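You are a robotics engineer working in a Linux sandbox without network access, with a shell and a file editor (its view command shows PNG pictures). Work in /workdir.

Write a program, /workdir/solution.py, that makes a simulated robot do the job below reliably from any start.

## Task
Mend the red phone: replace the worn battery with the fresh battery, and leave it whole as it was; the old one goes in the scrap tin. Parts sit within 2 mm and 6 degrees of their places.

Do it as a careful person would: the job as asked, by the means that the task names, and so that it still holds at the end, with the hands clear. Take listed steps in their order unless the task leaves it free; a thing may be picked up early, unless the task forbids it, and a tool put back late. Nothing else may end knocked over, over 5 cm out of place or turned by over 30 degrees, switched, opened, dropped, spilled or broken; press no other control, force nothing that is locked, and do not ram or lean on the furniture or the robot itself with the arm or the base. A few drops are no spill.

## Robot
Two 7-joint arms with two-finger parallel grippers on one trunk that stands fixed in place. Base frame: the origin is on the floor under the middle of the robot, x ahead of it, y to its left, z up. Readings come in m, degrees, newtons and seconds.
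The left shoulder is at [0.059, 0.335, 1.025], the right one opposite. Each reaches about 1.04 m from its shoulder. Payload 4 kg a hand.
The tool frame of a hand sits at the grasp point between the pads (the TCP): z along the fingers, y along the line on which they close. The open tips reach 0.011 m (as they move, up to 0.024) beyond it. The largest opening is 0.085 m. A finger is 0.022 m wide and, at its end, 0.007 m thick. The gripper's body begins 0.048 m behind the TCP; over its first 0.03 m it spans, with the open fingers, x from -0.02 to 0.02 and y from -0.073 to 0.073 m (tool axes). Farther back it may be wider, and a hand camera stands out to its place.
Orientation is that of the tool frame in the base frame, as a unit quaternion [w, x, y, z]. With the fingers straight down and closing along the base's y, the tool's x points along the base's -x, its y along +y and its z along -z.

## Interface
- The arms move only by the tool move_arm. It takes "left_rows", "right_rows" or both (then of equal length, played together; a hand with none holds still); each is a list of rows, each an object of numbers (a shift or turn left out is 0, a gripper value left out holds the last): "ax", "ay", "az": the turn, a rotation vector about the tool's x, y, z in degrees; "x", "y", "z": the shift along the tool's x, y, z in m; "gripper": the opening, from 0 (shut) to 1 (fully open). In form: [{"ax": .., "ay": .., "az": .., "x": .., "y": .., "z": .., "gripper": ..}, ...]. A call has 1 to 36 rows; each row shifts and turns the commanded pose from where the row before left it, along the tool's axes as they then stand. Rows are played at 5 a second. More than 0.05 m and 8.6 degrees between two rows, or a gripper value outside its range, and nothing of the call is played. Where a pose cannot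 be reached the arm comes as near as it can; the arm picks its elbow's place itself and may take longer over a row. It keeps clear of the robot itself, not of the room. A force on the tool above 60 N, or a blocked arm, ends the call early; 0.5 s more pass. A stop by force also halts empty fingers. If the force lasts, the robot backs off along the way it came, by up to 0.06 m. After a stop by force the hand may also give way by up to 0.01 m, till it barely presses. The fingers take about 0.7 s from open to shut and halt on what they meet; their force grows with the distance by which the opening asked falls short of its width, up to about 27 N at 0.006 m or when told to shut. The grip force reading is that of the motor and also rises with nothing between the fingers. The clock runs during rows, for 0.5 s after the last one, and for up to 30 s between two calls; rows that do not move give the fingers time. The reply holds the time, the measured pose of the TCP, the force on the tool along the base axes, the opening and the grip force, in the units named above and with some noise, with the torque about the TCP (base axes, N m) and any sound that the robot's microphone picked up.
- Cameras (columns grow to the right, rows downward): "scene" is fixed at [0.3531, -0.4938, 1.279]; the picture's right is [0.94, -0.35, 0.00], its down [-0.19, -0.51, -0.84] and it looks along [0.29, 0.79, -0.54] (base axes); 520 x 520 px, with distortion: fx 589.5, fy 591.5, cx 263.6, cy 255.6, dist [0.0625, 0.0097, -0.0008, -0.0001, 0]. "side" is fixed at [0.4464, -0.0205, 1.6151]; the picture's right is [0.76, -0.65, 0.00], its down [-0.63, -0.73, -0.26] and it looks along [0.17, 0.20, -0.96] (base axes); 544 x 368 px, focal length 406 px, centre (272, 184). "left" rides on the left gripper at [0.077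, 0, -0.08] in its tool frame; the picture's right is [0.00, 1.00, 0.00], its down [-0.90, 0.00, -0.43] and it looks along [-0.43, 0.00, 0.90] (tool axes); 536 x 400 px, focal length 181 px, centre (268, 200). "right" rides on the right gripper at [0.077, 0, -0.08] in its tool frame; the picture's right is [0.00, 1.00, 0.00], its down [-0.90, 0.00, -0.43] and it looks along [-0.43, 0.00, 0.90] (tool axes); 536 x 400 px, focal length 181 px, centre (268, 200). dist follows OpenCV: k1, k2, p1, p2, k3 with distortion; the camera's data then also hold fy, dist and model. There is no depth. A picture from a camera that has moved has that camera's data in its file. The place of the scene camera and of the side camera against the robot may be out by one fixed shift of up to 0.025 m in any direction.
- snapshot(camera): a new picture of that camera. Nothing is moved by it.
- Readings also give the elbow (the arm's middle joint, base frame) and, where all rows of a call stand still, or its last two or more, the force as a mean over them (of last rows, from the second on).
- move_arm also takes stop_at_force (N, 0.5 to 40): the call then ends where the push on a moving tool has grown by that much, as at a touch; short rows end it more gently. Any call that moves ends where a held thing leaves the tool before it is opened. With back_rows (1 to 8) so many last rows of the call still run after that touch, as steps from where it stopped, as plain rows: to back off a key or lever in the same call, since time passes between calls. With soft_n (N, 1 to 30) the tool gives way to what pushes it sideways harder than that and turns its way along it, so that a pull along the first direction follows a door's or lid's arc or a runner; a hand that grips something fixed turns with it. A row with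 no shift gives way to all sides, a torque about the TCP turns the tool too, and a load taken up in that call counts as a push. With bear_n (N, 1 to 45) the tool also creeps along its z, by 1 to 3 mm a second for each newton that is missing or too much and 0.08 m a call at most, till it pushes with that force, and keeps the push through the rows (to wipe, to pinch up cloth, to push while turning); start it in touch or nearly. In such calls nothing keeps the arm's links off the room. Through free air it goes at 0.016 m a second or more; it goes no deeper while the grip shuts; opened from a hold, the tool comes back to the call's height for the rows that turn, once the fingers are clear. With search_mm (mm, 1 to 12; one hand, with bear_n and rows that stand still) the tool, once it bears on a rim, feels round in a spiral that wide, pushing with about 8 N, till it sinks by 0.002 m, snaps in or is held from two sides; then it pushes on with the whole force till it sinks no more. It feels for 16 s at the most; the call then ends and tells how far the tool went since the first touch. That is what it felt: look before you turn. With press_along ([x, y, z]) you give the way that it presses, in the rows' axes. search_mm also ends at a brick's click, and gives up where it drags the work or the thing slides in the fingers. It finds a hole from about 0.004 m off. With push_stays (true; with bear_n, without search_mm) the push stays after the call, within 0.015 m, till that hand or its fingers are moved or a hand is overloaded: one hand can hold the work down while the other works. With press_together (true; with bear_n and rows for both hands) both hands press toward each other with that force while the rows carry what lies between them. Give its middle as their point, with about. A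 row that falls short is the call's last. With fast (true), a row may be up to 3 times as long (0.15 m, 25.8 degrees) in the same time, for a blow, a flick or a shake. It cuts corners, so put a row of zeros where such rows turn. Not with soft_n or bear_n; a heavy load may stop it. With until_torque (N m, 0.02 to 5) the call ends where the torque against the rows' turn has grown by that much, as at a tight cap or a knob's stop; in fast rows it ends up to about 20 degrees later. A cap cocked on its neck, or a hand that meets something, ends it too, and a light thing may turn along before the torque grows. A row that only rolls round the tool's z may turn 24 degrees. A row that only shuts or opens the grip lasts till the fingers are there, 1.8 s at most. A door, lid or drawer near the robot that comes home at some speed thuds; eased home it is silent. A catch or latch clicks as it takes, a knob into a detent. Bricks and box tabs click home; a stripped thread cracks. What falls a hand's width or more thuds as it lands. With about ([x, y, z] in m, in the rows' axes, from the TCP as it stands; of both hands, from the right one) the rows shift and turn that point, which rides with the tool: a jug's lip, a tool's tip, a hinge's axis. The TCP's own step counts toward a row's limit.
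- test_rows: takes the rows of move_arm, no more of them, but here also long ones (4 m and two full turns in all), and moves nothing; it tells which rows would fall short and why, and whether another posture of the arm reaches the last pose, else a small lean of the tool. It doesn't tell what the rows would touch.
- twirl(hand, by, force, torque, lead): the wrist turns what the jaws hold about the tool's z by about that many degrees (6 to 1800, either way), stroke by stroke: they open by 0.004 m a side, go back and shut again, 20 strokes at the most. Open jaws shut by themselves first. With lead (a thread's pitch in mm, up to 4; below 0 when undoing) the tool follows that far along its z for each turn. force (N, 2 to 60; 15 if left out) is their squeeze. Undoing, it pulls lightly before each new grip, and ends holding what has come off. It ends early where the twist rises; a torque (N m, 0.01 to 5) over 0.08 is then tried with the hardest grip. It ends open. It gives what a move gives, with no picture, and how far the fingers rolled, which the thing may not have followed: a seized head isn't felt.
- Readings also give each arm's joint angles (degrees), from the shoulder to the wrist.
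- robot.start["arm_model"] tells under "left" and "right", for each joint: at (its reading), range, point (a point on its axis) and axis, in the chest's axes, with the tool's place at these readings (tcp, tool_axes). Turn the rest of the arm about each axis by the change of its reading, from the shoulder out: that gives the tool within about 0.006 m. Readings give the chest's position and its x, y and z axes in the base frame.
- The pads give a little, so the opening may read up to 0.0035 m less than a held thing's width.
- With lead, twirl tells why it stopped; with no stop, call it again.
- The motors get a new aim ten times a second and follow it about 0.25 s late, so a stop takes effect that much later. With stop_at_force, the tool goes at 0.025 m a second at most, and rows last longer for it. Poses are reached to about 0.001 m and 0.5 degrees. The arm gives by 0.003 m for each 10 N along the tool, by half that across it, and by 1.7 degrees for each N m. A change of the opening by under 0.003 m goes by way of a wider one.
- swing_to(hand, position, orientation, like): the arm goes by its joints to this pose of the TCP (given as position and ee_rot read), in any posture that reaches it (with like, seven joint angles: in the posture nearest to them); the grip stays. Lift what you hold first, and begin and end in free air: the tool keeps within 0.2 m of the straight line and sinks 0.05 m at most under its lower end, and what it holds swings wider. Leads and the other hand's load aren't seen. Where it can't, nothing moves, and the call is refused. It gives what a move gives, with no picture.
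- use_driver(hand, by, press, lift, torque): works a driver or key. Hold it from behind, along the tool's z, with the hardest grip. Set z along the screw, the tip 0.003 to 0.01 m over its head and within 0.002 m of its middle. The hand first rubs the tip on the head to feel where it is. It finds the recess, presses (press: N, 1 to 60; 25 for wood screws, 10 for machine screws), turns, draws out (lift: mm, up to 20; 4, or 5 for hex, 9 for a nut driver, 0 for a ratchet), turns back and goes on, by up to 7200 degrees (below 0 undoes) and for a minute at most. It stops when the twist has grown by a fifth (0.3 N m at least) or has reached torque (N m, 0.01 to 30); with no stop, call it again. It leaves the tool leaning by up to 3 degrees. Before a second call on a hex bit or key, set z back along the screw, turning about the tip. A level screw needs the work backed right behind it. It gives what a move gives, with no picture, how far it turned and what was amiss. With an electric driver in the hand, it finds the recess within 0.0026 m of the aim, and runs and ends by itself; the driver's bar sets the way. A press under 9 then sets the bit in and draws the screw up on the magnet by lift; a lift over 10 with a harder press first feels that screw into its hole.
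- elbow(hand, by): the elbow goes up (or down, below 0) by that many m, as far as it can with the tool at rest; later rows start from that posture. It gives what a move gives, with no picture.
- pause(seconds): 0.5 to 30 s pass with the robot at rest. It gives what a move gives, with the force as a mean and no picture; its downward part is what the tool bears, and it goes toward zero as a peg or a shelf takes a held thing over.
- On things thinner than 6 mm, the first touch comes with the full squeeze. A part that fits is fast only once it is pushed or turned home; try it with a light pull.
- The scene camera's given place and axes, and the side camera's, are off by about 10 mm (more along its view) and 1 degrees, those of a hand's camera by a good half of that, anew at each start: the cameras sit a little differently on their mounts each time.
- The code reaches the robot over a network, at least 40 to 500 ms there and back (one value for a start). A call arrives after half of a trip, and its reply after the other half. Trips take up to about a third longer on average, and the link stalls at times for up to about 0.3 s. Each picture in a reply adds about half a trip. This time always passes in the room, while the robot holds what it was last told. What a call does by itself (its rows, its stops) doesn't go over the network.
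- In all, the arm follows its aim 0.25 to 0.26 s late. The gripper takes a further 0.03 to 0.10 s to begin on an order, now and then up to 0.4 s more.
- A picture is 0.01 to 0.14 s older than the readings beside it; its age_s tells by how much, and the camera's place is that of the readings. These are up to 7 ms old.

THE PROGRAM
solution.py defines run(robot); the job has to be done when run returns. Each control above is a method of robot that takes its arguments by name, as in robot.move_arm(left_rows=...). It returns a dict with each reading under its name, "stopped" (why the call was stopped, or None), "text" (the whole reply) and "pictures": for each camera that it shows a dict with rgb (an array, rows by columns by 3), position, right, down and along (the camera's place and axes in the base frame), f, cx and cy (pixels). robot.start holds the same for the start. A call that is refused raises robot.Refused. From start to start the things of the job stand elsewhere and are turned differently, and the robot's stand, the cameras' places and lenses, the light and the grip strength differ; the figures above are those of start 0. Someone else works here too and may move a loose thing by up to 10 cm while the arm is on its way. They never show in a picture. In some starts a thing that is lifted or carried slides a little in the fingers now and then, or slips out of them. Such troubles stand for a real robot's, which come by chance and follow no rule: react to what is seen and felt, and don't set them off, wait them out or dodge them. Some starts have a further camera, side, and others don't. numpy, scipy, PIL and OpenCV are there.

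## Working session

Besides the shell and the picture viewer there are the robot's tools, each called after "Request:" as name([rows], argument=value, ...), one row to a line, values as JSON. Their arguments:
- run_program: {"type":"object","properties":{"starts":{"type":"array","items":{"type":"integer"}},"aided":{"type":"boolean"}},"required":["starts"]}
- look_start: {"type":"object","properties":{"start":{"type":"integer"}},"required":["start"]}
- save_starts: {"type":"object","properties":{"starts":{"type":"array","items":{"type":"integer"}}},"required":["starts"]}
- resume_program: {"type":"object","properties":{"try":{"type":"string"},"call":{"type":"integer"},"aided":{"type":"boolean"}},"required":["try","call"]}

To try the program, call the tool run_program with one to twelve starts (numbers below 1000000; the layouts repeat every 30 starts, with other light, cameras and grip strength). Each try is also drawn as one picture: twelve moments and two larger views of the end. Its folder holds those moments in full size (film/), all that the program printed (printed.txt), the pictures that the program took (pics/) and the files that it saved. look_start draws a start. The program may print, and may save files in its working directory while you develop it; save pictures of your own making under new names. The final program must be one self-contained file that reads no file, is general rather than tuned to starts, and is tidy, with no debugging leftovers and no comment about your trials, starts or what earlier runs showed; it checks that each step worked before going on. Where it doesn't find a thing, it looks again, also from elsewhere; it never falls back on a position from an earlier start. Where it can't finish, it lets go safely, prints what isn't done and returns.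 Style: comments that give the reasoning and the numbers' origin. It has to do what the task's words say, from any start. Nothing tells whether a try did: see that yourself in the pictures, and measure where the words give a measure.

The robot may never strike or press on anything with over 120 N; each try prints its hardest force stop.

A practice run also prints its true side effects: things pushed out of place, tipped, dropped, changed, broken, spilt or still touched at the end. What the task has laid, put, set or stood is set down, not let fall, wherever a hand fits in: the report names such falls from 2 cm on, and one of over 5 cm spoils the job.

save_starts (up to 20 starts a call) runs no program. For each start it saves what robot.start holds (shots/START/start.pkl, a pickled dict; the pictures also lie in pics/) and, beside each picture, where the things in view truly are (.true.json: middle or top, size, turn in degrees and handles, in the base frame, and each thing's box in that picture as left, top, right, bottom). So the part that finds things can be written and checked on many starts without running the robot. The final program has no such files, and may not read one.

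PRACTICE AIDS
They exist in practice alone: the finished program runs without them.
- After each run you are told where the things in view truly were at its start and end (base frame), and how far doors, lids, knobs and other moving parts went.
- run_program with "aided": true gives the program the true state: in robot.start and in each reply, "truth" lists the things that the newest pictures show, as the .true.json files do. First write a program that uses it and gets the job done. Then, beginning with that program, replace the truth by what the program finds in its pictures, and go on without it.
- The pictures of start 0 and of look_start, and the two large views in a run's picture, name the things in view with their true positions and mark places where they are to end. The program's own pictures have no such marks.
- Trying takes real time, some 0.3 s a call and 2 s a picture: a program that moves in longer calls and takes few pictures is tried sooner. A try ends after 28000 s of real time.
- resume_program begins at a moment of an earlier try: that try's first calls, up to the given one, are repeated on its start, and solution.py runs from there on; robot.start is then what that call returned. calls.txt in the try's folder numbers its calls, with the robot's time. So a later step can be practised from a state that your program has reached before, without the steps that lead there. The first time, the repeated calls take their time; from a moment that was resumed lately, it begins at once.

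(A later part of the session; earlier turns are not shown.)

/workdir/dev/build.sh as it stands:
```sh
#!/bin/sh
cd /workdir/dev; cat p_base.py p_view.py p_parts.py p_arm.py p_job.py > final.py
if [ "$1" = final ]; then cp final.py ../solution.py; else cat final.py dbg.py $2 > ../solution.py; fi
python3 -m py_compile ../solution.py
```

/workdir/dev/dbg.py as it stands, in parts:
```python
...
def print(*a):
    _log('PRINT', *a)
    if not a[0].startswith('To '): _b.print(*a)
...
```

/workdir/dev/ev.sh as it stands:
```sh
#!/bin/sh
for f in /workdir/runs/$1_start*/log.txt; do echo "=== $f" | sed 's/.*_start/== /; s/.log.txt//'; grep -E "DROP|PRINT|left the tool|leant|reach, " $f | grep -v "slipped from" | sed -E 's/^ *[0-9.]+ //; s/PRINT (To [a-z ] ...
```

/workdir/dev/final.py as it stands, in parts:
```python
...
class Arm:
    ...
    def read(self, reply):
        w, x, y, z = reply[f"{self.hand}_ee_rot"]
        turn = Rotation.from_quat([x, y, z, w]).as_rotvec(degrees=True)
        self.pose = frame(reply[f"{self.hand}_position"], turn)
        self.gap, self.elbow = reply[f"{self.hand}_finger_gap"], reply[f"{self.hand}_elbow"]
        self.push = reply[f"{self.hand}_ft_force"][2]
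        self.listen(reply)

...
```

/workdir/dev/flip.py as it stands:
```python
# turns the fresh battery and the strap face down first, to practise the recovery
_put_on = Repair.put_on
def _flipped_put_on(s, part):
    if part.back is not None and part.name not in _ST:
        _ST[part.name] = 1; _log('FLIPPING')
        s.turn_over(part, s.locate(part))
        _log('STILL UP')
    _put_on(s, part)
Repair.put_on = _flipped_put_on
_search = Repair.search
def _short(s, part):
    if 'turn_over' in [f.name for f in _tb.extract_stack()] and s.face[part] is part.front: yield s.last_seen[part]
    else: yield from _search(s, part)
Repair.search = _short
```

Request:
run_program(starts=[50,51,52,53,54,55,56,57,58,59,60,61], aided=true)

```text
start 50: the program ran to its end; ended at 378 s after 200 calls; force stops 0; side effects: none; picture: runs/038_start50/film.png
truly, at the start (base frame, m): red phone body middle [0.678, 0.05, 0.765], turned -90.0 degrees; fresh battery middle [0.695, -0.043, 0.754], turned -85.0 degrees; red back shell middle [0.678, 0.05, 0.768], turned -90.0 degrees; tin top [0.707, 0.199, 0.744], turned -76.0 degrees; new screen middle [0.585, -0.164, 0.753], turned -90.0 degrees; blue phone middle [0.585, -0.256, 0.756], turned -90.0 degrees; press parts mat middle [0.662, -0.21, 0.746], turned -90.0 degrees; pressure plate middle [0.739, -0.164, 0.756], turned -90.0 degrees; yellow rubber pad middle [0.739, -0.256, 0.754], turned -90.0 degrees; battery mat middle [0.695, -0.043, 0.746], turned -85.0 degrees; door lever middle [0.339, 0.522, 1.021], turned to -0.0 degrees (shut 0.0, open 40.0); screen press leaflet middle [0.882, -0.395, 0.885], turned -90.0 degrees; scrap tin middle [0.707, 0.199, 0.755], turned -76.0 degrees
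truly, at the end (base frame, m): red phone body middle [0.678, 0.05, 0.765], turned -90.0 degrees; fresh battery middle [0.671, 0.05, 0.766], turned -90.0 degrees; red back shell middle [0.678, 0.05, 0.768], turned -90.0 degrees; worn battery middle [0.704, 0.199, 0.746], turned -90.0 degrees; tin top [0.707, 0.199, 0.744], turned -76.0 degrees; scrap tin middle [0.707, 0.199, 0.755], turned -76.0 degrees; battery mat middle [0.695, -0.043, 0.746], turned -85.0 degrees; new screen middle [0.585, -0.164, 0.753], turned -90.0 degrees; red phone leaflet middle [0.878, 0.212, 0.885], turned -91.0 degrees; blue phone middle [0.585, -0.256, 0.756], turned -90.0 degrees; pressure plate middle [0.739, -0.164, 0.756], turned -90.0 degrees; press parts mat middle [0.662, -0.21, 0.746], turned -90.0 degrees; yellow rubber pad middle [0.739, -0.256, 0.754], turned -90.0 degrees
truly, parts that move: door lever turns from 0 (shut) to 40 (open) degrees: -0 at the start, -0 to -0 on the way, -0 at the end
The phone is mended.

start 51: the program ran to its end; ended at 357 s after 191 calls; force stops 0; side effects: none; picture: runs/038_start51/film.png
truly, at the start (base frame, m): red phone body middle [0.678, 0.1, 0.765], turned -90.0 degrees; fresh battery middle [0.647, -0.01, 0.754], turned -93.0 degrees; red back shell middle [0.678, 0.1, 0.768], turned -90.0 degrees; tin top [0.654, 0.247, 0.744], turned -87.0 degrees; scrap tin middle [0.654, 0.247, 0.755], turned -87.0 degrees; door lever middle [0.339, 0.572, 1.021], turned to -0.0 degrees (shut 0.0, open 40.0); new screen middle [0.585, -0.114, 0.753], turned -90.0 degrees; blue phone middle [0.585, -0.206, 0.756], turned -90.0 degrees; press parts mat middle [0.662, -0.16, 0.746], turned -90.0 degrees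; battery mat middle [0.647, -0.01, 0.746], turned -93.0 degrees; red phone leaflet middle [0.868, 0.188, 0.885], turned -88.0 degrees; pressure plate middle [0.739, -0.114, 0.756], turned -90.0 degrees; yellow rubber pad middle [0.739, -0.206, 0.754], turned -90.0 degrees
truly, at the end (base frame, m): red phone body middle [0.678, 0.1, 0.765], turned -90.0 degrees; fresh battery middle [0.671, 0.1, 0.766], turned -90.0 degrees; red back shell middle [0.678, 0.1, 0.768], turned -90.0 degrees; worn battery middle [0.652, 0.246, 0.746], turned -90.0 degrees; tin top [0.654, 0.247, 0.744], turned -87.0 degrees; scrap tin middle [0.654, 0.247, 0.755], turned -87.0 degrees; battery mat middle [0.647, -0.01, 0.746], turned -93.0 degrees; red phone leaflet middle [0.868, 0.188, 0.885], turned -88.0 degrees; new screen middle [0.585, -0.114, 0.753], turned -90.0 degrees; blue phone middle [0.585, -0.206, 0.756], turned -90.0 degrees; pressure plate middle [0.739, -0.114, 0.756], turned -90.0 degrees; press parts mat middle [0.662, -0.16, 0.746], turned -90.0 degrees; yellow rubber pad middle [0.739, -0.206, 0.754], turned -90.0 degrees
truly, parts that move: door lever turns from 0 (shut) to 40 (open) degrees: -0 at the start, -0 to -0 on the way, -0 at the end
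The phone is mended.

start 52: the program ran to its end; ended at 347 s after 185 calls; force stops 0; side effects: none; picture: runs/038_start52/film.png
truly, at the start (base frame, m): red phone body middle [0.678, 0.1, 0.765], turned -90.0 degrees; fresh battery middle [0.673, -0.007, 0.754], turned -80.0 degrees; red back shell middle [0.678, 0.1, 0.768], turned -90.0 degrees; tin top [0.68, 0.257, 0.744], turned -63.0 degrees; door lever middle [0.339, 0.572, 1.021], turned to -0.0 degrees (shut 0.0, open 40.0); new screen middle [0.585, -0.114, 0.753], turned -90.0 degrees; blue phone middle [0.585, -0.206, 0.756], turned -90.0 degrees; scrap tin middle [0.68, 0.257, 0.755], turned -63.0 degrees; press parts mat middle [0.662, -0.16, 0.746], turned -90.0 degrees; battery mat middle [0.673, -0.007, 0.746], turned -80.0 degrees; pressure plate middle [0.739, -0.114, 0.756], turned -90.0 degrees; yellow rubber pad middle [0.739, -0.206, 0.754], turned -90.0 degrees
truly, at the end (base frame, m): red phone body middle [0.678, 0.1, 0.765], turned -90.0 degrees; fresh battery middle [0.671, 0.1, 0.766], turned -90.0 degrees; red back shell middle [0.678, 0.1, 0.768], turned -90.0 degrees; worn battery middle [0.675, 0.259, 0.746], turned -90.0 degrees; tin top [0.68, 0.257, 0.744], turned -63.0 degrees; scrap tin middle [0.68, 0.257, 0.755], turned -63.0 degrees; battery mat middle [0.673, -0.007, 0.746], turned -80.0 degrees; red phone leaflet middle [0.864, 0.222, 0.885], turned -89.0 degrees; new screen middle [0.585, -0.114, 0.753], turned -90.0 degrees; blue phone middle [0.585, -0.206, 0.756], turned -90.0 degrees; pressure plate middle [0.739, -0.114, 0.756], turned -90.0 degrees; press parts mat middle [0.662, -0.16, 0.746], turned -90.0 degrees;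 yellow rubber pad middle [0.739, -0.206, 0.754], turned -90.0 degrees
truly, parts that move: door lever turns from 0 (shut) to 40 (open) degrees: -0 at the start, -0 to -0 on the way, -0 at the end
The phone is mended.

start 53: the program ran to its end; ended at 406 s after 187 calls; force stops 0; side effects: none; picture: runs/038_start53/film.png
truly, at the start (base frame, m): red phone body middle [0.678, 0.1, 0.765], turned -90.0 degrees; fresh battery middle [0.729, -0.011, 0.754], turned -87.0 degrees; red back shell middle [0.678, 0.1, 0.768], turned -90.0 degrees; tin top [0.677, 0.278, 0.744], turned -121.0 degrees; new screen middle [0.585, -0.114, 0.753], turned -90.0 degrees; blue phone middle [0.585, -0.206, 0.756], turned -90.0 degrees; press parts mat middle [0.662, -0.16, 0.746], turned -90.0 degrees; scrap tin middle [0.677, 0.278, 0.755], turned -121.0 degrees; pressure plate middle [0.739, -0.114, 0.756], turned -90.0 degrees; yellow rubber pad middle [0.739, -0.206, 0.754], turned -90.0 degrees; battery mat middle [0.729, -0.011, 0.746], turned -87.0 degrees; red phone leaflet middle [0.876, 0.154, 0.885], turned -90.0 degrees; screen press leaflet middle [0.882, -0.345, 0.885], turned -90.0 degrees
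truly, at the end (base frame, m): red phone body middle [0.678, 0.1, 0.765], turned -90.0 degrees; fresh battery middle [0.671, 0.1, 0.766], turned -90.0 degrees; red back shell middle [0.678, 0.1, 0.768], turned -90.0 degrees; worn battery middle [0.676, 0.279, 0.746], turned -90.0 degrees; tin top [0.677, 0.278, 0.744], turned -121.0 degrees; scrap tin middle [0.677, 0.278, 0.755], turned -121.0 degrees; battery mat middle [0.729, -0.011, 0.746], turned -87.0 degrees; red phone leaflet middle [0.876, 0.154, 0.885], turned -90.0 degrees; new screen middle [0.585, -0.114, 0.753], turned -90.0 degrees; blue phone middle [0.585, -0.206, 0.756], turned -90.0 degrees; pressure plate middle [0.739, -0.114, 0.756], turned -90.0 degrees; press parts mat middle [0.662, -0.16, 0.746], turned -90.0 degrees; yellow rubber pad middle [0.739, -0.206, 0.754], turned -90.0 degrees
The phone is mended.

start 54: the program ran to its end; ended at 375 s after 189 calls; force stops 0; side effects: none; picture: runs/038_start54/film.png
truly, at the start (base frame, m): red phone body middle [0.678, 0.1, 0.765], turned -90.0 degrees; fresh battery middle [0.623, 0.002, 0.754], turned -75.0 degrees; red back shell middle [0.678, 0.1, 0.768], turned -90.0 degrees; tin top [0.661, 0.266, 0.744], turned -120.0 degrees; new screen middle [0.585, -0.114, 0.753], turned -90.0 degrees; blue phone middle [0.585, -0.206, 0.756], turned -90.0 degrees; press parts mat middle [0.662, -0.16, 0.746], turned -90.0 degrees; battery mat middle [0.623, 0.002, 0.746], turned -75.0 degrees; pressure plate middle [0.739, -0.114, 0.756], turned -90.0 degrees; door lever middle [0.339, 0.572, 1.021], turned to -0.0 degrees (shut 0.0, open 40.0); yellow rubber pad middle [0.739, -0.206, 0.754], turned -90.0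 degrees; scrap tin middle [0.661, 0.266, 0.755], turned -120.0 degrees; screen press leaflet middle [0.882, -0.345, 0.885], turned -90.0 degrees
truly, at the end (base frame, m): red phone body middle [0.678, 0.1, 0.765], turned -90.0 degrees; fresh battery middle [0.671, 0.1, 0.766], turned -90.0 degrees; red back shell middle [0.678, 0.1, 0.768], turned -90.0 degrees; worn battery middle [0.662, 0.266, 0.746], turned -90.0 degrees; tin top [0.661, 0.265, 0.744], turned -120.0 degrees; scrap tin middle [0.661, 0.265, 0.755], turned -120.0 degrees; battery mat middle [0.623, 0.002, 0.746], turned -75.0 degrees; red phone leaflet middle [0.87, 0.183, 0.885], turned -91.0 degrees; new screen middle [0.585, -0.114, 0.753], turned -90.0 degrees; blue phone middle [0.585, -0.206, 0.756], turned -90.0 degrees; pressure plate middle [0.739, -0.114, 0.756], turned -90.0 degrees; press parts mat middle [0.662, -0.16, 0.746], turned -90.0 degrees; yellow rubber pad middle [0.739, -0.206, 0.754], turned -90.0 degrees
truly, parts that move: door lever turns from 0 (shut) to 40 (open) degrees: -0 at the start, -0 to -0 on the way, -0 at the end
The phone is mended.

start 55: the program ran to its end; ended at 352 s after 193 calls; force stops 0; side effects: none; picture: runs/038_start55/film.png
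truly, at the start (base frame, m): red phone body middle [0.678, 0.1, 0.765], turned -90.0 degrees; fresh battery middle [0.678, 0.014, 0.754], turned -91.0 degrees; red back shell middle [0.678, 0.1, 0.768], turned -90.0 degrees; tin top [0.69, 0.258, 0.744], turned -82.0 degrees; door lever middle [0.339, 0.572, 1.021], turned to -0.0 degrees (shut 0.0, open 40.0); new screen middle [0.585, -0.114, 0.753], turned -90.0 degrees; blue phone middle [0.585, -0.206, 0.756], turned -90.0 degrees; scrap tin middle [0.69, 0.258, 0.755], turned -82.0 degrees; press parts mat middle [0.662, -0.16, 0.746], turned -90.0 degrees; battery mat middle [0.678, 0.014, 0.746], turned -91.0 degrees; pressure plate middle [0.739, -0.114, 0.756], turned -90.0 degrees; red phone leaflet middle [0.862, 0.246, 0.885], turned -88.0 degrees; yellow rubber pad middle [0.739, -0.206, 0.754], turned -90.0 degrees
truly, at the end (base frame, m): red phone body middle [0.678, 0.1, 0.765], turned -90.0 degrees; fresh battery middle [0.671, 0.1, 0.766], turned -90.0 degrees; red back shell middle [0.678, 0.1, 0.768], turned -90.0 degrees; worn battery middle [0.689, 0.258, 0.746], turned -90.0 degrees; tin top [0.69, 0.258, 0.744], turned -82.0 degrees; scrap tin middle [0.69, 0.258, 0.755], turned -82.0 degrees; battery mat middle [0.678, 0.014, 0.746], turned -91.0 degrees; red phone leaflet middle [0.862, 0.246, 0.885], turned -88.0 degrees; new screen middle [0.585, -0.114, 0.753], turned -90.0 degrees; blue phone middle [0.585, -0.206, 0.756], turned -90.0 degrees; pressure plate middle [0.739, -0.114, 0.756], turned -90.0 degrees; press parts mat middle [0.662, -0.16, 0.746], turned -90.0 degrees; yellow rubber pad middle [0.739, -0.206, 0.754], turned -90.0 degrees
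truly, parts that move: door lever turns from 0 (shut) to 40 (open) degrees: -0 at the start, -0 to -0 on the way, -0 at the end
The phone is mended.

start 56: the program ran to its end; ended at 396 s after 191 calls; force stops 0; side effects: none; picture: runs/038_start56/film.png
truly, at the start (base frame, m): red phone body middle [0.678, 0.15, 0.765], turned -90.0 degrees; fresh battery middle [0.691, 0.045, 0.754], turned -82.0 degrees; red back shell middle [0.678, 0.15, 0.768], turned -90.0 degrees; tin top [0.71, 0.298, 0.744], turned -85.0 degrees; blue phone middle [0.585, -0.156, 0.756], turned -90.0 degrees; new screen middle [0.585, -0.064, 0.753], turned -90.0 degrees; press parts mat middle [0.662, -0.11, 0.746], turned -90.0 degrees; yellow rubber pad middle [0.739, -0.156, 0.754], turned -90.0 degrees; pressure plate middle [0.739, -0.064, 0.756], turned -90.0 degrees; battery mat middle [0.691, 0.045, 0.746], turned -82.0 degrees; door lever middle [0.339, 0.622, 1.021], turned to -0.0 degrees (shut 0.0, open 40.0); screen press leaflet middle [0.882, -0.295, 0.885], turned -90.0 degrees; scrap tin middle [0.71, 0.298, 0.755], turned -85.0 degrees; washer mat middle [0.673, -0.473, 0.746], turned -90.0 degrees
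truly, at the end (base frame, m): red phone body middle [0.678, 0.15, 0.765], turned -90.0 degrees; fresh battery middle [0.671, 0.15, 0.766], turned -90.0 degrees; red back shell middle [0.678, 0.15, 0.768], turned -90.0 degrees; worn battery middle [0.708, 0.298, 0.746], turned -88.0 degrees; tin top [0.71, 0.298, 0.744], turned -85.0 degrees; scrap tin middle [0.71, 0.298, 0.755], turned -85.0 degrees; battery mat middle [0.691, 0.045, 0.746], turned -82.0 degrees; red phone leaflet middle [0.875, 0.209, 0.885], turned -91.0 degrees; new screen middle [0.585, -0.064, 0.753], turned -90.0 degrees; pressure plate middle [0.739, -0.064, 0.756], turned -90.0 degrees; press parts mat middle [0.662, -0.11, 0.746], turned -90.0 degrees; blue phone middle [0.585, -0.156, 0.756], turned -90.0 degrees; washer mat middle [0.673, -0.473, 0.746], turned -90.0 degrees; yellow rubber pad middle [0.739, -0.156, 0.754], turned -90.0 degrees
truly, parts that move: door lever turns from 0 (shut) to 40 (open) degrees: -0 at the start, -0 to -0 on the way, -0 at the end
The phone is mended.

start 57: the program ran to its end; ended at 394 s after 187 calls; force stops 0; side effects: none; picture: runs/038_start57/film.png
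truly, at the start (base frame, m): red phone body middle [0.728, 0.15, 0.765], turned -90.0 degrees; fresh battery middle [0.654, 0.053, 0.754], turned -91.0 degrees; red back shell middle [0.728, 0.15, 0.768], turned -90.0 degrees; tin top [0.656, 0.313, 0.744], turned -81.0 degrees; door lever middle [0.389, 0.622, 1.021], turned to -0.0 degrees (shut 0.0, open 40.0); new screen middle [0.635, -0.064, 0.753], turned -90.0 degrees; blue phone middle [0.635, -0.156, 0.756], turned -90.0 degrees; battery mat middle [0.654, 0.053, 0.746], turned -91.0 degrees; press parts mat middle [0.712, -0.11, 0.746], turned -90.0 degrees; scrap tin middle [0.656, 0.313, 0.755], turned -81.0 degrees; pressure plate middle [0.789, -0.064, 0.756], turned -90.0 degrees; yellow rubber pad middle [0.789, -0.156, 0.754], turned -90.0 degrees
truly, at the end (base frame, m): red phone body middle [0.728, 0.15, 0.765], turned -90.0 degrees; fresh battery middle [0.721, 0.15, 0.766], turned -90.0 degrees; red back shell middle [0.728, 0.15, 0.768], turned -90.0 degrees; worn battery middle [0.656, 0.316, 0.746], turned -87.0 degrees; tin top [0.656, 0.313, 0.744], turned -81.0 degrees; scrap tin middle [0.656, 0.313, 0.755], turned -81.0 degrees; battery mat middle [0.654, 0.053, 0.746], turned -91.0 degrees; red phone leaflet middle [0.913, 0.286, 0.885], turned -88.0 degrees; new screen middle [0.635, -0.064, 0.753], turned -90.0 degrees; pressure plate middle [0.789, -0.064, 0.756], turned -90.0 degrees; press parts mat middle [0.712, -0.11, 0.746], turned -90.0 degrees; blue phone middle [0.635, -0.156, 0.756], turned -90.0 degrees; yellow rubber pad middle [0.789, -0.156, 0.754], turned -90.0 degrees
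truly, parts that move: door lever turns from 0 (shut) to 40 (open) degrees: -0 at the start, -0 to -0 on the way, -0 at the end
The phone is mended.

start 58: the program ran to its end; ended at 409 s after 194 calls; force stops 0; side effects: none; picture: runs/038_start58/film.png
truly, at the start (base frame, m): red phone body middle [0.728, 0.15, 0.765], turned -90.0 degrees; fresh battery middle [0.717, 0.055, 0.754], turned -104.0 degrees; red back shell middle [0.728, 0.15, 0.768], turned -90.0 degrees; tin top [0.747, 0.298, 0.744], turned -96.0 degrees; blue phone middle [0.635, -0.156, 0.756], turned -90.0 degrees; new screen middle [0.635, -0.064, 0.753], turned -90.0 degrees; door lever middle [0.389, 0.622, 1.021], turned to -0.0 degrees (shut 0.0, open 40.0); press parts mat middle [0.712, -0.11, 0.746], turned -90.0 degrees; battery mat middle [0.717, 0.055, 0.746], turned -104.0 degrees; scrap tin middle [0.747, 0.298, 0.755], turned -96.0 degrees; pressure plate middle [0.789, -0.064, 0.756], turned -90.0 degrees; yellow rubber pad middle [0.789, -0.156, 0.754], turned -90.0 degrees
truly, at the end (base frame, m): red phone body middle [0.728, 0.15, 0.765], turned -90.0 degrees; fresh battery middle [0.721, 0.15, 0.766], turned -90.0 degrees; red back shell middle [0.728, 0.15, 0.768], turned -90.0 degrees; worn battery middle [0.746, 0.298, 0.746], turned -88.0 degrees; tin top [0.747, 0.298, 0.744], turned -96.0 degrees; scrap tin middle [0.747, 0.298, 0.755], turned -96.0 degrees; battery mat middle [0.717, 0.055, 0.746], turned -104.0 degrees; new screen middle [0.635, -0.064, 0.753], turned -90.0 degrees; red phone leaflet middle [0.923, 0.304, 0.885], turned -91.0 degrees; pressure plate middle [0.789, -0.064, 0.756], turned -90.0 degrees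; press parts mat middle [0.712, -0.11, 0.746], turned -90.0 degrees; blue phone middle [0.635, -0.156, 0.756], turned -90.0 degrees; yellow rubber pad middle [0.789, -0.156, 0.754], turned -90.0 degrees
truly, parts that move: door lever turns from 0 (shut) to 40 (open) degrees: -0 at the start, -0 to -0 on the way, -0 at the end
The phone is mended.

start 59: the program ran to its end; ended at 359 s after 205 calls; force stops 0; side effects: none; picture: runs/038_start59/film.png
truly, at the start (base frame, m): red phone body middle [0.678, 0.05, 0.765], turned -90.0 degrees; fresh battery middle [0.654, -0.047, 0.754], turned -75.0 degrees; red back shell middle [0.678, 0.05, 0.768], turned -90.0 degrees; tin top [0.659, 0.22, 0.744], turned -69.0 degrees; new screen middle [0.585, -0.164, 0.753], turned -90.0 degrees; blue phone middle [0.585, -0.256, 0.756], turned -90.0 degrees; scrap tin middle [0.659, 0.22, 0.755], turned -69.0 degrees; press parts mat middle [0.662, -0.21, 0.746], turned -90.0 degrees; door lever middle [0.339, 0.522, 1.021], turned to -0.0 degrees (shut 0.0, open 40.0); battery mat middle [0.654, -0.047, 0.746], turned -75.0 degrees; pressure plate middle [0.739, -0.164, 0.756], turned -90.0 degrees; yellow rubber pad middle [0.739, -0.256, 0.754], turned -90.0 degrees; red phone leaflet middle [0.867, 0.127, 0.885], turned -92.0 degrees
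truly, at the end (base frame, m): red phone body middle [0.678, 0.05, 0.765], turned -90.0 degrees; fresh battery middle [0.671, 0.05, 0.766], turned -90.0 degrees; red back shell middle [0.678, 0.05, 0.768], turned -90.0 degrees; worn battery middle [0.658, 0.22, 0.746], turned -90.0 degrees; tin top [0.659, 0.22, 0.744], turned -69.0 degrees; scrap tin middle [0.659, 0.22, 0.755], turned -69.0 degrees; battery mat middle [0.654, -0.047, 0.746], turned -75.0 degrees; red phone leaflet middle [0.867, 0.127, 0.885], turned -92.0 degrees; new screen middle [0.585, -0.164, 0.753], turned -90.0 degrees; blue phone middle [0.585, -0.256, 0.756], turned -90.0 degrees; pressure plate middle [0.739, -0.164, 0.756], turned -90.0 degrees; press parts mat middle [0.662, -0.21, 0.746], turned -90.0 degrees; yellow rubber pad middle [0.739, -0.256, 0.754], turned -90.0 degrees
truly, parts that move: door lever turns from 0 (shut) to 40 (open) degrees: -0 at the start, -0 to -0 on the way, -0 at the end
The phone is mended.

start 60: the program ran to its end; ended at 612 s after 316 calls; force stops 0; side effects: none; picture: runs/038_start60/film.png
truly, at the start (base frame, m): red phone body middle [0.678, 0.05, 0.765], turned -90.0 degrees; fresh battery middle [0.614, -0.041, 0.754], turned -96.0 degrees; red back shell middle [0.678, 0.05, 0.768], turned -90.0 degrees; tin top [0.594, 0.21, 0.744], turned -79.0 degrees; scrap tin middle [0.594, 0.21, 0.755], turned -79.0 degrees; new screen middle [0.585, -0.164, 0.753], turned -90.0 degrees; blue phone middle [0.585, -0.256, 0.756], turned -90.0 degrees; press parts mat middle [0.662, -0.21, 0.746], turned -90.0 degrees; door lever middle [0.339, 0.522, 1.021], turned to -0.0 degrees (shut 0.0, open 40.0);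 battery mat middle [0.614, -0.041, 0.746], turned -96.0 degrees; pressure plate middle [0.739, -0.164, 0.756], turned -90.0 degrees; yellow rubber pad middle [0.739, -0.256, 0.754], turned -90.0 degrees; red phone leaflet middle [0.866, 0.135, 0.885], turned -92.0 degrees; screen press leaflet middle [0.882, -0.395, 0.885], turned -90.0 degrees
truly, at the end (base frame, m): red phone body middle [0.678, 0.05, 0.765], turned -90.0 degrees; fresh battery middle [0.671, 0.05, 0.766], turned -90.0 degrees; red back shell middle [0.678, 0.05, 0.768], turned -90.0 degrees; worn battery middle [0.594, 0.211, 0.746], turned -90.0 degrees; tin top [0.594, 0.21, 0.744], turned -79.0 degrees; scrap tin middle [0.594, 0.21, 0.755], turned -79.0 degrees; battery mat middle [0.614, -0.041, 0.746], turned -96.0 degrees; red phone leaflet middle [0.866, 0.135, 0.885], turned -92.0 degrees; new screen middle [0.585, -0.164, 0.753], turned -90.0 degrees; blue phone middle [0.585, -0.256, 0.756], turned -90.0 degrees; pressure plate middle [0.739, -0.164, 0.756], turned -90.0 degrees; press parts mat middle [0.662, -0.21, 0.746], turned -90.0 degrees; yellow rubber pad middle [0.739, -0.256, 0.754], turned -90.0 degrees
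truly, parts that move: door lever turns from 0 (shut) to 40 (open) degrees: -0 at the start, -0 to -0 on the way, -0 at the end
The phone is mended.

start 61: the program ran to its end; ended at 367 s after 194 calls; force stops 0; side effects: none; picture: runs/038_start61/film.png
truly, at the start (base frame, m): red phone body middle [0.678, 0.15, 0.765], turned -90.0 degrees; fresh battery middle [0.724, 0.05, 0.754], turned -88.0 degrees; red back shell middle [0.678, 0.15, 0.768], turned -90.0 degrees; tin top [0.61, 0.263, 0.744], turned -77.0 degrees; door lever middle [0.339, 0.622, 1.021], turned to -0.0 degrees (shut 0.0, open 40.0); scrap tin middle [0.61, 0.263, 0.755], turned -77.0 degrees; new screen middle [0.585, -0.064, 0.753], turned -90.0 degrees; blue phone middle [0.585, -0.156, 0.756], turned -90.0 degrees; press parts mat middle [0.662, -0.11, 0.746], turned -90.0 degrees
truly, at the end (base frame, m): red phone body middle [0.678, 0.15, 0.765], turned -90.0 degrees; fresh battery middle [0.671, 0.15, 0.766], turned -90.0 degrees; red back shell middle [0.678, 0.15, 0.768], turned -90.0 degrees; worn battery middle [0.609, 0.264, 0.746], turned -90.0 degrees; tin top [0.61, 0.263, 0.744], turned -77.0 degrees; scrap tin middle [0.61, 0.263, 0.755], turned -77.0 degrees; battery mat middle [0.724, 0.05, 0.746], turned -88.0 degrees; new screen middle [0.585, -0.064, 0.753], turned -90.0 degrees; red phone leaflet middle [0.878, 0.317, 0.885], turned -91.0 degrees; pressure plate middle [0.739, -0.064, 0.756], turned -90.0 degrees; blue phone middle [0.585, -0.156, 0.756], turned -90.0 degrees; press parts mat middle [0.662, -0.11, 0.746], turned -90.0 degrees; washer mat middle [0.673, -0.473, 0.746], turned -90.0 degrees; yellow rubber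 pad middle [0.739, -0.156, 0.754], turned -90.0 degrees
truly, parts that move: door lever turns from 0 (shut) to 40 (open) degrees: -0 at the start, -0 to -0 on the way, -0 at the end
The phone is mended.
```

```bash
cd /workdir/dev; ./ev.sh 038 | grep -v " elbow \[.left" | cut -c1-110; grep -h "end; elbow" ../runs/038*/log.txt | awk '{printf "%s/%s ", $6,$8}'
```

```text
== 50
#106       move_arm ['left hand out of reach, approached as far as the arm can: row 9 (row 9: joint 4 at its e
#198 The phone is mended.
== 51
#189 The phone is mended.
== 52
#183 The phone is mended.
== 53
#103       move_arm ['left hand out of reach, approached as far as the arm can: row 6 (row 6: joint 4 at its e
#185 The phone is mended.
== 54
#187 The phone is mended.
== 55
#191 The phone is mended.
== 56
#189 The phone is mended.
== 57
#95 elbow [0.3967, 0.3785, 1.2694] -> [0.3961, 0.3516, 1.2789] (656.3 315.5 799.0 y3.1 t0.2)
#185 The phone is mended.
== 58
#192 The phone is mended.
== 59
#203 The phone is mended.
== 60
#96 NATURAL row 9 at 0.5937, 0.2093, 0.8019
#162       move_arm ['left hand out of reach, approached as far as the arm can: row 7 (row 7: joint 4 at its e
#314 The phone is mended.
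== 61
#192 The phone is mended.
0.4164/37 0.3282/21 0.3583/22 0.4032/37 0.4468/23 0.3243/21 0.5304/22 0.3785/22 0.5093/25 0.3745/22 0.3911/62 0.5008/34 
```

```bash
cd /workdir/runs; for s in 50 54 56 58 61; do grep -E "#[123] elbow|elbow max" 038_start$s/log.txt | sed -E 's/.*(#[0-9]+) .*elbow (max )?/\1 /' | tr '\n' ' '; echo; done; awk '/#9[0-9] |#1[0-9][0-9] |#2[0-3][0-9] /' 038_start60/log.txt | cut -c1-150 | head -40
```

```text
#1 [0.2056, 0.4164, 1.4094] #2 [0.2567, 0.3054, 1.3967] #3 [0.2095, 0.2689, 1.4151] #23 0.4164 #51 0.4164 #78 0.4164 #103 0.4164 #135 0.4164 #169 0.4164 #200 0.4164 cpu 37 
#1 [0.2012, 0.4468, 1.4016] #2 [0.2562, 0.3042, 1.3943] #3 [0.209, 0.2688, 1.4172] #23 0.4468 #50 0.4468 #75 0.4468 #99 0.4468 #129 0.4468 #157 0.4468 #189 0.4468 cpu 23 
#1 [0.2696, 0.5304, 1.3311] #2 [0.2531, 0.2991, 1.3972] #3 [0.2099, 0.2632, 1.4139] #23 0.5304 #49 0.5304 #74 0.5304 #100 0.5304 #132 0.5304 #160 0.5304 #191 0.5304 cpu 22 
#1 [0.2739, 0.5093, 1.3391] #2 [0.2576, 0.3005, 1.3945] #3 [0.2091, 0.2657, 1.4137] #25 0.5093 #50 0.5093 #77 0.5093 #103 0.5093 #136 0.5093 #164 0.5093 #194 0.5093 cpu 25 
#1 [0.18, 0.5008, 1.3942] #2 [0.2567, 0.3035, 1.3947] #3 [0.209, 0.2671, 1.4139] #23 0.5008 #49 0.5008 #75 0.5008 #99 0.5008 #131 0.5008 #163 0.5008 #194 0.5008 cpu 34 
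 164.8 #91 reach_round True span 45 goal (671.5 49.9 785.5 y0.3 t0.0) deeper -0.2 F -0.4
 167.0 #92 set_gap 45.1 at (670.0 50.0 785.9 y0.2 t0.1) tips 763.9 F [0.7, 1.1, 0.7]
 169.4 #93       move_arm ['heard: pop'] [0.6708, 0.0499, 0.7957] [-0.2, 0.7, -0.7] 0.0451
 171.0 #95 measure_grip (671.7 50.0 783.0 y0.1 t0.0) true(671 50 784.2 y0 t0) hand [-1.2 -0.2 19.2]
 173.6 #96       move_arm ['stopped in row 9 (left hand): the held thing left the tool; the commanded pose is now the '] [0.5937, 0.2093, 0.8019] [0.6
 173.6 #96 PRINT To put the worn battery in the scrap tin: the worn battery slipped from the fingers.
 175.2 #97 set_gap 53.1 at (593.7 209.3 801.9 y0.1 t0.1) tips 781.4 F [0.0, 0.7, 0.1]
 175.2 #97 == scrap worn battery () elbow max 0.3911
 177.8 #99 locate_tin (593.4 210.6 743.5 y10.0 t0.0) {'top': [0.593, 0.211, 0.744], 'yaw': -79.0}
 193.2 #103 measure from (594.9 209.1 782.7 y0.0 t0.0) -> Nonetrue(611 137 744.2 y11 t0)
 229.5 #111 measure from (611.0 137.2 742.2 y11.2 t2.1) -> (611.0 137.5 742.8 y11.2 t0.0)true(611 137 744.2 y11 t0)
 237.7 #115       move_arm ['stopped in row 8 '] [0.6107, 0.1363, 0.764] [0.8, -0.3, 1.6] 0.0535
 237.7 #115 reach_round False span 45 goal (611.0 137.5 760.6 y11.2 t0.0) deeper -3.4 F 1.6
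 245.9 #120 locate_tin (593.4 208.6 743.5 y10.0 t0.0) {'top': [0.594, 0.209, 0.744], 'yaw': -79.0}
 245.9 #120 spot (711.9 -70.3 744.0 y0.0 t0.0)
 256.2 #124       move_arm ['stopped in row 8 '] [0.6057, 0.1354, 0.7657] [-0.6, -0.5, 0.5] 0.0538
 256.2 #124 reach_round False span 45 goal (606.6 136.6 762.4 y11.2 t12.0) deeper -3.5 F 0.5
 268.1 #129       move_arm ['stopped in row 3 '] [0.6088, 0.1482, 0.7704] [-0.2, 0.1, -0.4] 0.0685
 268.1 #129 reach_round False span 60 goal (609.7 144.2 760.3 y101.2 t21.0) deeper -10.9 F -0.4
 280.5 #134       move_arm ['stopped in row 7 '] [0.6179, 0.1383, 0.7663] [-0.4, 0.2, 1.6] 0.0537
 280.5 #134 reach_round False span 45 goal (617.6 138.8 762.6 y11.2 t14.0) deeper -3.6 F 1.6
 290.2 #137       move_arm ['stopped in row 10'] [0.606, 0.1569, 0.7891] [-0.3, 1.1, 1.3] 0.0684
 290.2 #137 reach_round False span 60 goal (608.1 152.4 760.2 y101.2 t19.0) deeper -28.9 F 1.3
 304.7 #144       move_arm ['stopped in row 3 '] [0.5961, 0.1342, 0.7655] [-0.4, 0.8, 1.8] 0.0532
 304.7 #144 reach_round False span 45 goal (595.5 134.4 762.1 y11.2 t10.0) deeper -3.2 F 1.8
 318.1 #149 reach_round True span 60 goal (611.4 135.7 760.4 y101.2 t22.0) deeper -0.4 F -1.3
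 320.5 #150 set_gap 60.2 at (612.4 135.6 761.9 y101.1 t22.2) tips 740.1 F [0.8, 0.6, 3.2]
 325.3 #153 measure_grip (613.3 136.0 782.7 y11.2 t0.0) true(613 136 784.2 y11 t0) hand [-7.7 -0.4 17.4]
 328.3 #155 measure_grip (711.4 -69.1 785.9 y0.3 t0.0) true(711 -69 787.2 y0 t0) hand [-7.7 -0.4 17.4]
 333.1 #157       move_arm ['stopped in row 7 '] [0.711, -0.0709, 0.7617] [-0.2, 0.4, 0.4] 0.0602
 333.1 #157 height_over -1.3 at (711.4 -70.3 742.7 y-0.2 t0.1) F 0.4
 334.7 #158 set_gap 68.1 at (711.0 -70.9 761.7 y89.7 t22.1) tips 741.9 F [-0.6, -0.1, 0.5]
 342.2 #161 see (712.2 -70.2 742.7 y-0.2 t2.0)true(711 -70 744.2 y0 t0)
 345.1 #162       move_arm ['left hand out of reach, approached as far as the arm can: row 7 (row 7: joint 4 at its end'] [0.7098, -0.0707, 0.7999] [-
 348.7 #165 measure from (711.4 -70.3 742.7 y-0.2 t0.0) -> (711.4 -70.4 743.1 y-0.3 t0.0)true(711 -70 744.2 y0 t0)
 359.6 #171 reach_round True span 45 goal (706.9 -70.4 762.7 y-0.3 t12.0) deeper 0.5 F 0.2
 362.0 #172 set_gap 45.3 at (707.9 -70.8 763.8 y-2.6 t12.5) tips 740.0 F [-0.1, -0.5, 2.9]
 366.9 #175 measure_grip (711.7 -70.6 784.3 y-0.3 t0.0) true(710 -70 785.2 y0 t0) hand [ 0.6 -0.  20.8]
 370.4 #177 measure_grip (597.1 212.1 783.6 y-0.3 t0.0) true(596 212 785.2 y0 t0) hand [ 0.7  0.  20.8]
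 374.9 #179       move_arm ['stopped in row 7 '] [0.5912, 0.2111, 0.7677] [-0.3, -0.1, 0.3] 0.0453
```

```bash
cd /workdir/dev; ./build.sh final; python3 - <<'EOF'
import ast,re,collections
src=open('/workdir/solution.py').read(); t=ast.parse(src)
words=collections.Counter(re.findall(r'[A-Za-z_]\w*',src))
defs=[n.name for n in ast.walk(t) if isinstance(n,(ast.FunctionDef,ast.ClassDef))]+[x.id for n in t.body if isinstance(n,ast.Assign) for tg in n.targets for x in ast.walk(tg) if isinstance(x,ast.Name)]
print('once only:',[d for d in defs if words[d]<2])
attrs={n.attr for n in ast.walk(t) if isinstance(n,ast.Attribute) and isinstance(n.ctx,ast.Store)}
loads={n.attr for n in ast.walk(t) if isinstance(n,ast.Attribute) and isinstance(n.ctx,ast.Load)}
print('attrs never read:',attrs-loads)
for f in ast.walk(t):
    if isinstance(f,ast.FunctionDef):
        st={n.id for n in ast.walk(f) if isinstance(n,ast.Name) and isinstance(n.ctx,ast.Store)}|{a.arg for a in f.args.args}
        ld={n.id for n in ast.walk(f) if isinstance(n,ast.Name) and isinstance(n.ctx,ast.Load)}
        if st-ld-{'_','self'}: print(f.name,st-ld-{'_','self'})
print(len(src.splitlines()), max(map(len,src.splitlines())))
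print(re.findall(r'(?i).*\b(?:trial|truth|aided|debug|open\(|pickle|earlier run|practice)\b.*',src))
EOF
grep -n "def rise" -A8 ../solution.py; grep -n "def way_clear" -A40 ../solution.py; grep -n "def turn_over" -A40 ../solution.py
```

```text
once only: ['run', 'move_to_height', 'FRESH_TOP']
attrs never read: set()
measure_camera {'arm'}
1251 117
[]
915:    def rise(self):
916-        """Goes straight up till the fingertips, and what they hold, can travel. Tells whether they caught."""
917-        lowest = self.arm.tip_height
918-        if self.held:
919-            lowest = min(lowest, self.held.corners(self.arm.pose @ self.in_hand, 0)[:, 2].min())
920-        short = self.bench + TRAVEL_HEIGHT - lowest
921-        return short > 2 * MM and self.arm.move(raised(self.arm.aim, short), step=10 * MM, stop_at=CAUGHT)
922-
923-    def approach(self, tool):
1021:    def way_clear(self, part, pose):
1022-        """The shift that brings a part 4 mm out from under the phone, whose sides overhang the jig."""
1023-        x, y, z = part.corners(inverse(self.phone) @ pose, 0).T
1024-        # The closed phone is 11 mm thick.
1025-        inmost = min(y[(np.abs(x) < SHELL.length / 2) & (z < -11 * MM)], key=abs, default=SHELL.width)
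1026-        return np.sign(inmost) * max(0, SHELL.width / 2 + 4 * MM - abs(inmost)) * self.phone[:3, 1]
1027-
1028-    def pick(self, part, pose, place, grips):
1029-        """Pulls a part straight up, by the first grip that has room. Tells whether one had."""
1030-        if self.face[part].period == 180:
1031-            pose = pose @ spin(wrapped(self.grip_yaw(pose) - yaw_of(pose)))
1032-        if not any(self.grip(part, pose, place, *grip) for grip in grips):
1033-            return False
1034-        shifts = [shift for shift in (self.way_clear(part, pose), (0, 0, 10 * MM)) if np.any(shift)]
1035-        pulls = (self.arm.move(frame(shift) @ self.arm.aim, step=2 * MM, stop_at=CAUGHT) for shift in shifts)
1036-        if any(pulls) or self.rise():
1037-            self.check_grip()
1038-            raise Mishap(f"the {part.name} does not come up")
1039-        self.measure_grip()
1040-        return True
1041-
1042-    def bring(self, pose, **options):
1043-        """Moves the held part to a pose. Tells whether it met the touch that was asked for."""
1044-        stopped = self.arm.move(pose @ inverse(self.in_hand), **options)
1045-        self.check_grip()
1046-        if stopped and "stop_at" not in options:
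1047-            raise Mishap(f"the {self.held.name} met something on its way")
1048-        return stopped
1049-
1050-    def bring_over(self, place):
1051-        """Carries the held part to above a place, at travelling height, and sees how it sits."""
1052-        self.rise()
1053-        here, height = self.arm.pose @ self.in_hand, self.bench + TRAVEL_HEIGHT + self.held.thickness
1054-        # A part that slips askew over the phone's edge lands badly, so it is turned clear of the phone.
1055-        near, far = sorted((here, place), key=lambda pose: distance(pose, self.phone))
1056-        if distance(near, self.phone) < 20 * MM and abs(wrapped(yaw_of(far) - yaw_of(near), 180)) > 20:
1057-            self.bring(self.facing(level((*far[:2, 3], height), yaw_of(self.phone)), inverse(self.in_hand)))
1058-        self.bring(raised(place, height - place[2, 3]))
1059-        self.measure_grip()
1060-
1061-    def height_over(self, pose):
1134:    def turn_over(self, part, pose):
1135-        """Stands a part on one end, 15 degrees past upright, and lets it topple onto its other face."""
1136-        arm = self.arm
1137-        short, long = sorted((part.length, part.width))
1138-        crosswise = 90 if long == part.width else 0
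1139-        self.move_to_open(part, pose, yaws=[crosswise])
1140-        pose = self.locate(part)
1141-        # The hand takes the near end leaning one way, and lets go leaning the other way.
1142-        near_end = level(pose[:3, 3], wrapped(yaw_of(pose) + crosswise, 180)) @ frame((-0.33 * long, 0, 0))
1143-        if not self.grip(part, pose, pose, inverse(pose) @ near_end, short, lean=29):
1144-            raise Mishap(f"the fingers found no room beside the {part.name}")
1145-        # A lean toward the robot's right, 60 degrees off the arm, keeps the elbow from the door.
1146-        yaw = least_yaw(pose[:3, 3]) + 235
1147-        leaning = pointing_down((0, 0, 0), yaw, -76)
1148-        corners = part.corners(leaning @ self.in_hand, 0)
1149-        foot = corners[np.argsort(corners[:, 2])[:2]].mean(axis=0)
1150-        leaning[:3, 3] = carry_points(level(pose[:3, 3], yaw), (-long / 2, 0, -part.thickness)) - foot
1151-        # Between the two leans the hand turns round upright, which is in reach within 0.66 m.
1152-        outward = (pose[:3, 3] - LEFT_SHOULDER) * (1, 1, 0)
1153-        aloft = pose[:3, 3] + (0, 0, TRAVEL_HEIGHT + long) - outward * max(0, 1 - 0.66 / np.linalg.norm(outward))
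1154-        upright = pointing_down(aloft, yaw)
1155-        arm.move(raised(arm.aim, long), step=10 * MM)
1156-        for tool in (pointing_down(aloft, yaw_of(arm.aim)), upright, raised(leaning, TRAVEL_HEIGHT)):
1157-            self.check_grip()
1158-            arm.move(tool)
1159-        if not arm.move(raised(leaning, 5 * MM), step=5 * MM, stop_at=3):
1160-            arm.feel_down(10 * MM)
1161-        arm.set_gap(OPEN)
1162-        self.held, self.face[part], self.last_seen[part] = None, part.front, level(pose[:3, 3], yaw + crosswise)
1163-        for tool in (raised(arm.aim, TRAVEL_HEIGHT), upright):
1164-            arm.move(tool)
1165-        pose = self.locate(part)
1166-        if self.face[part] is not part.front:
1167-            raise Mishap(f"the {part.name} still lies face down")
1168-        return pose
1169-
1170-    def lay_aside(self, part):
1171-        pose = self.locate(part)
1172-        if not self.on_bench(part, pose):
1173-            self.move_to_open(part, pose)
1174-
```

```bash
cd /workdir/dev; cat build.sh; grep -n "move_to_height" *.py | head; grep -n -B3 -A3 "FRESH_TOP" p_*.py; grep -n -A25 "def measure_camera" p_job.py
```

```text
#!/bin/sh
cd /workdir/dev; cat p_base.py p_view.py p_parts.py p_arm.py p_job.py > final.py
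if [ "$1" = final ]; then cp final.py ../solution.py; else cat final.py dbg.py $2 > ../solution.py; fi
python3 -m py_compile ../solution.py
final.py:683:    def move_to_height(self, height, **options):
p_arm.py:104:    def move_to_height(self, height, **options):
p_parts.py-93-
p_parts.py-94-# Heights above the bench: the closed phone in its jig, the fresh battery on its mat, the floor of
p_parts.py-95-# the tin and the middle of the tin's label. The tin's rim, at 30 mm, is the highest obstacle.
p_parts.py:96:PHONE_TOP, FRESH_TOP, TIN_FLOOR, LABEL_MIDDLE = 31 * MM, 16.5 * MM, 4 * MM, 17 * MM
p_parts.py-97-TIN_HALF_SIZE = np.array([62.5, 52.5]) * MM
p_parts.py-98-
p_parts.py-99-
49:    def measure_camera(self, view, shell):
50-        """Measures the camera's mount and the phone's pose together. Tells whether they agree.
51-
52-        Turning the hand shows where its axis lies in the picture, shifting it shows the camera's
53-        roll, and touching the shell tells the shell's height from the camera's.
54-        """
55-        arm = self.arm
56-        sightings = SHELL.front.sight([view], shell, 1.5)[0]
57-        self.phone = level((*shell[:2, 3], self.bench + PHONE_TOP), yaw_of(shell))
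58-        far = [((0, 0, 110), 0), ((0, 0, 90), 70)]
59-        near = [((0, 0, 35), 0), ((0, 50, 60), 10), ((0, -50, 60), 0), ((-50, 0, 60), 80), ((10, 0, 45), 125)]
60-        for stations in (far, near):
61-            for offset, yaw in stations:
62-                view = self.look_from(carry_points(self.phone, np.array(offset) * MM), yaw)
63-                shell = SHELL.front.find(view, self.phone, radius=40 * MM, turn=12)
64-                if shell is not None:
65-                    sightings += SHELL.front.sight([view], shell, 1.5)[0]
66-                    self.fit_camera(sightings)
67-            if len(sightings) < len(stations) + 1:
68-                return False
69-            if stations is far:
70-                top = self.press_on(self.phone, uncertainty=25 * MM)
71-                if top is None:
72-                    return False
73-                self.bench = top - PHONE_TOP
74-                self.fit_camera(sightings)
```

```bash
cd /workdir/dev; sed -n 74,85p p_job.py; sed -n 98,116p p_arm.py; grep -n "FRESH_TOP\|move_to_height" dbg.py drop.py flip.py res.py; cat ed.py
```

```text
                self.fit_camera(sightings)
        return np.median(np.abs(misfit(sightings, self.phone))) < 0.6

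    def fit_camera(self, sightings):
        camera = self.arm.camera
        # The mount is good to about 7 mm (more along the view) and 1 degree.
        spread = np.array([7, 7, 12, 1, 1, 1])

        def cost(values):
            camera.mount = camera.stated @ frame(values[:3] * MM, values[3:6])
            self.phone = level((*values[6:8] * MM, self.bench + PHONE_TOP), values[8])
            return np.r_[softened(misfit(sightings, self.phone), 1.0) / 2, values[:6] / spread]
            self.aim = goal
        else:
            # Each move ends about 0.5 mm off by chance, so one reading is only partly believed.
            self.aim = goal @ frame(0.35 * error[:3, 3], 0.35 * turn_of(error))
        return stopped

    def move_to_height(self, height, **options):
        return self.move(raised(self.aim, height - self.aim[2, 3]), **options)

    def feel_down(self, depth):
        """Goes down slowly and stops at a light touch. Tells whether it touched."""
        return self.move(raised(self.aim, -depth), step=1.5 * MM, stop_at=3)

    def press(self):
        """Pushes 1.5 mm deeper, which the arm's give turns into about 4 N more."""
        self.move(raised(self.aim, -1.5 * MM), step=0.5 * MM, in_touch=True)

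    def draw(self, shift):
        """Moves sideways, slowly, and keeps a light push on what lies under the fingertips."""
def sub(fn, a, b):
    s=open(fn).read(); assert s.count(a)==1, (fn, a, s.count(a)); open(fn,'w').write(s.replace(a,b))
def between(fn, a, b, new):
    s=open(fn).read(); i=s.index(a); j=s.index(b,i); open(fn,'w').write(s[:i]+new+s[j:])
J,A,P,V,B='p_job.py','p_arm.py','p_parts.py','p_view.py','p_base.py'
```

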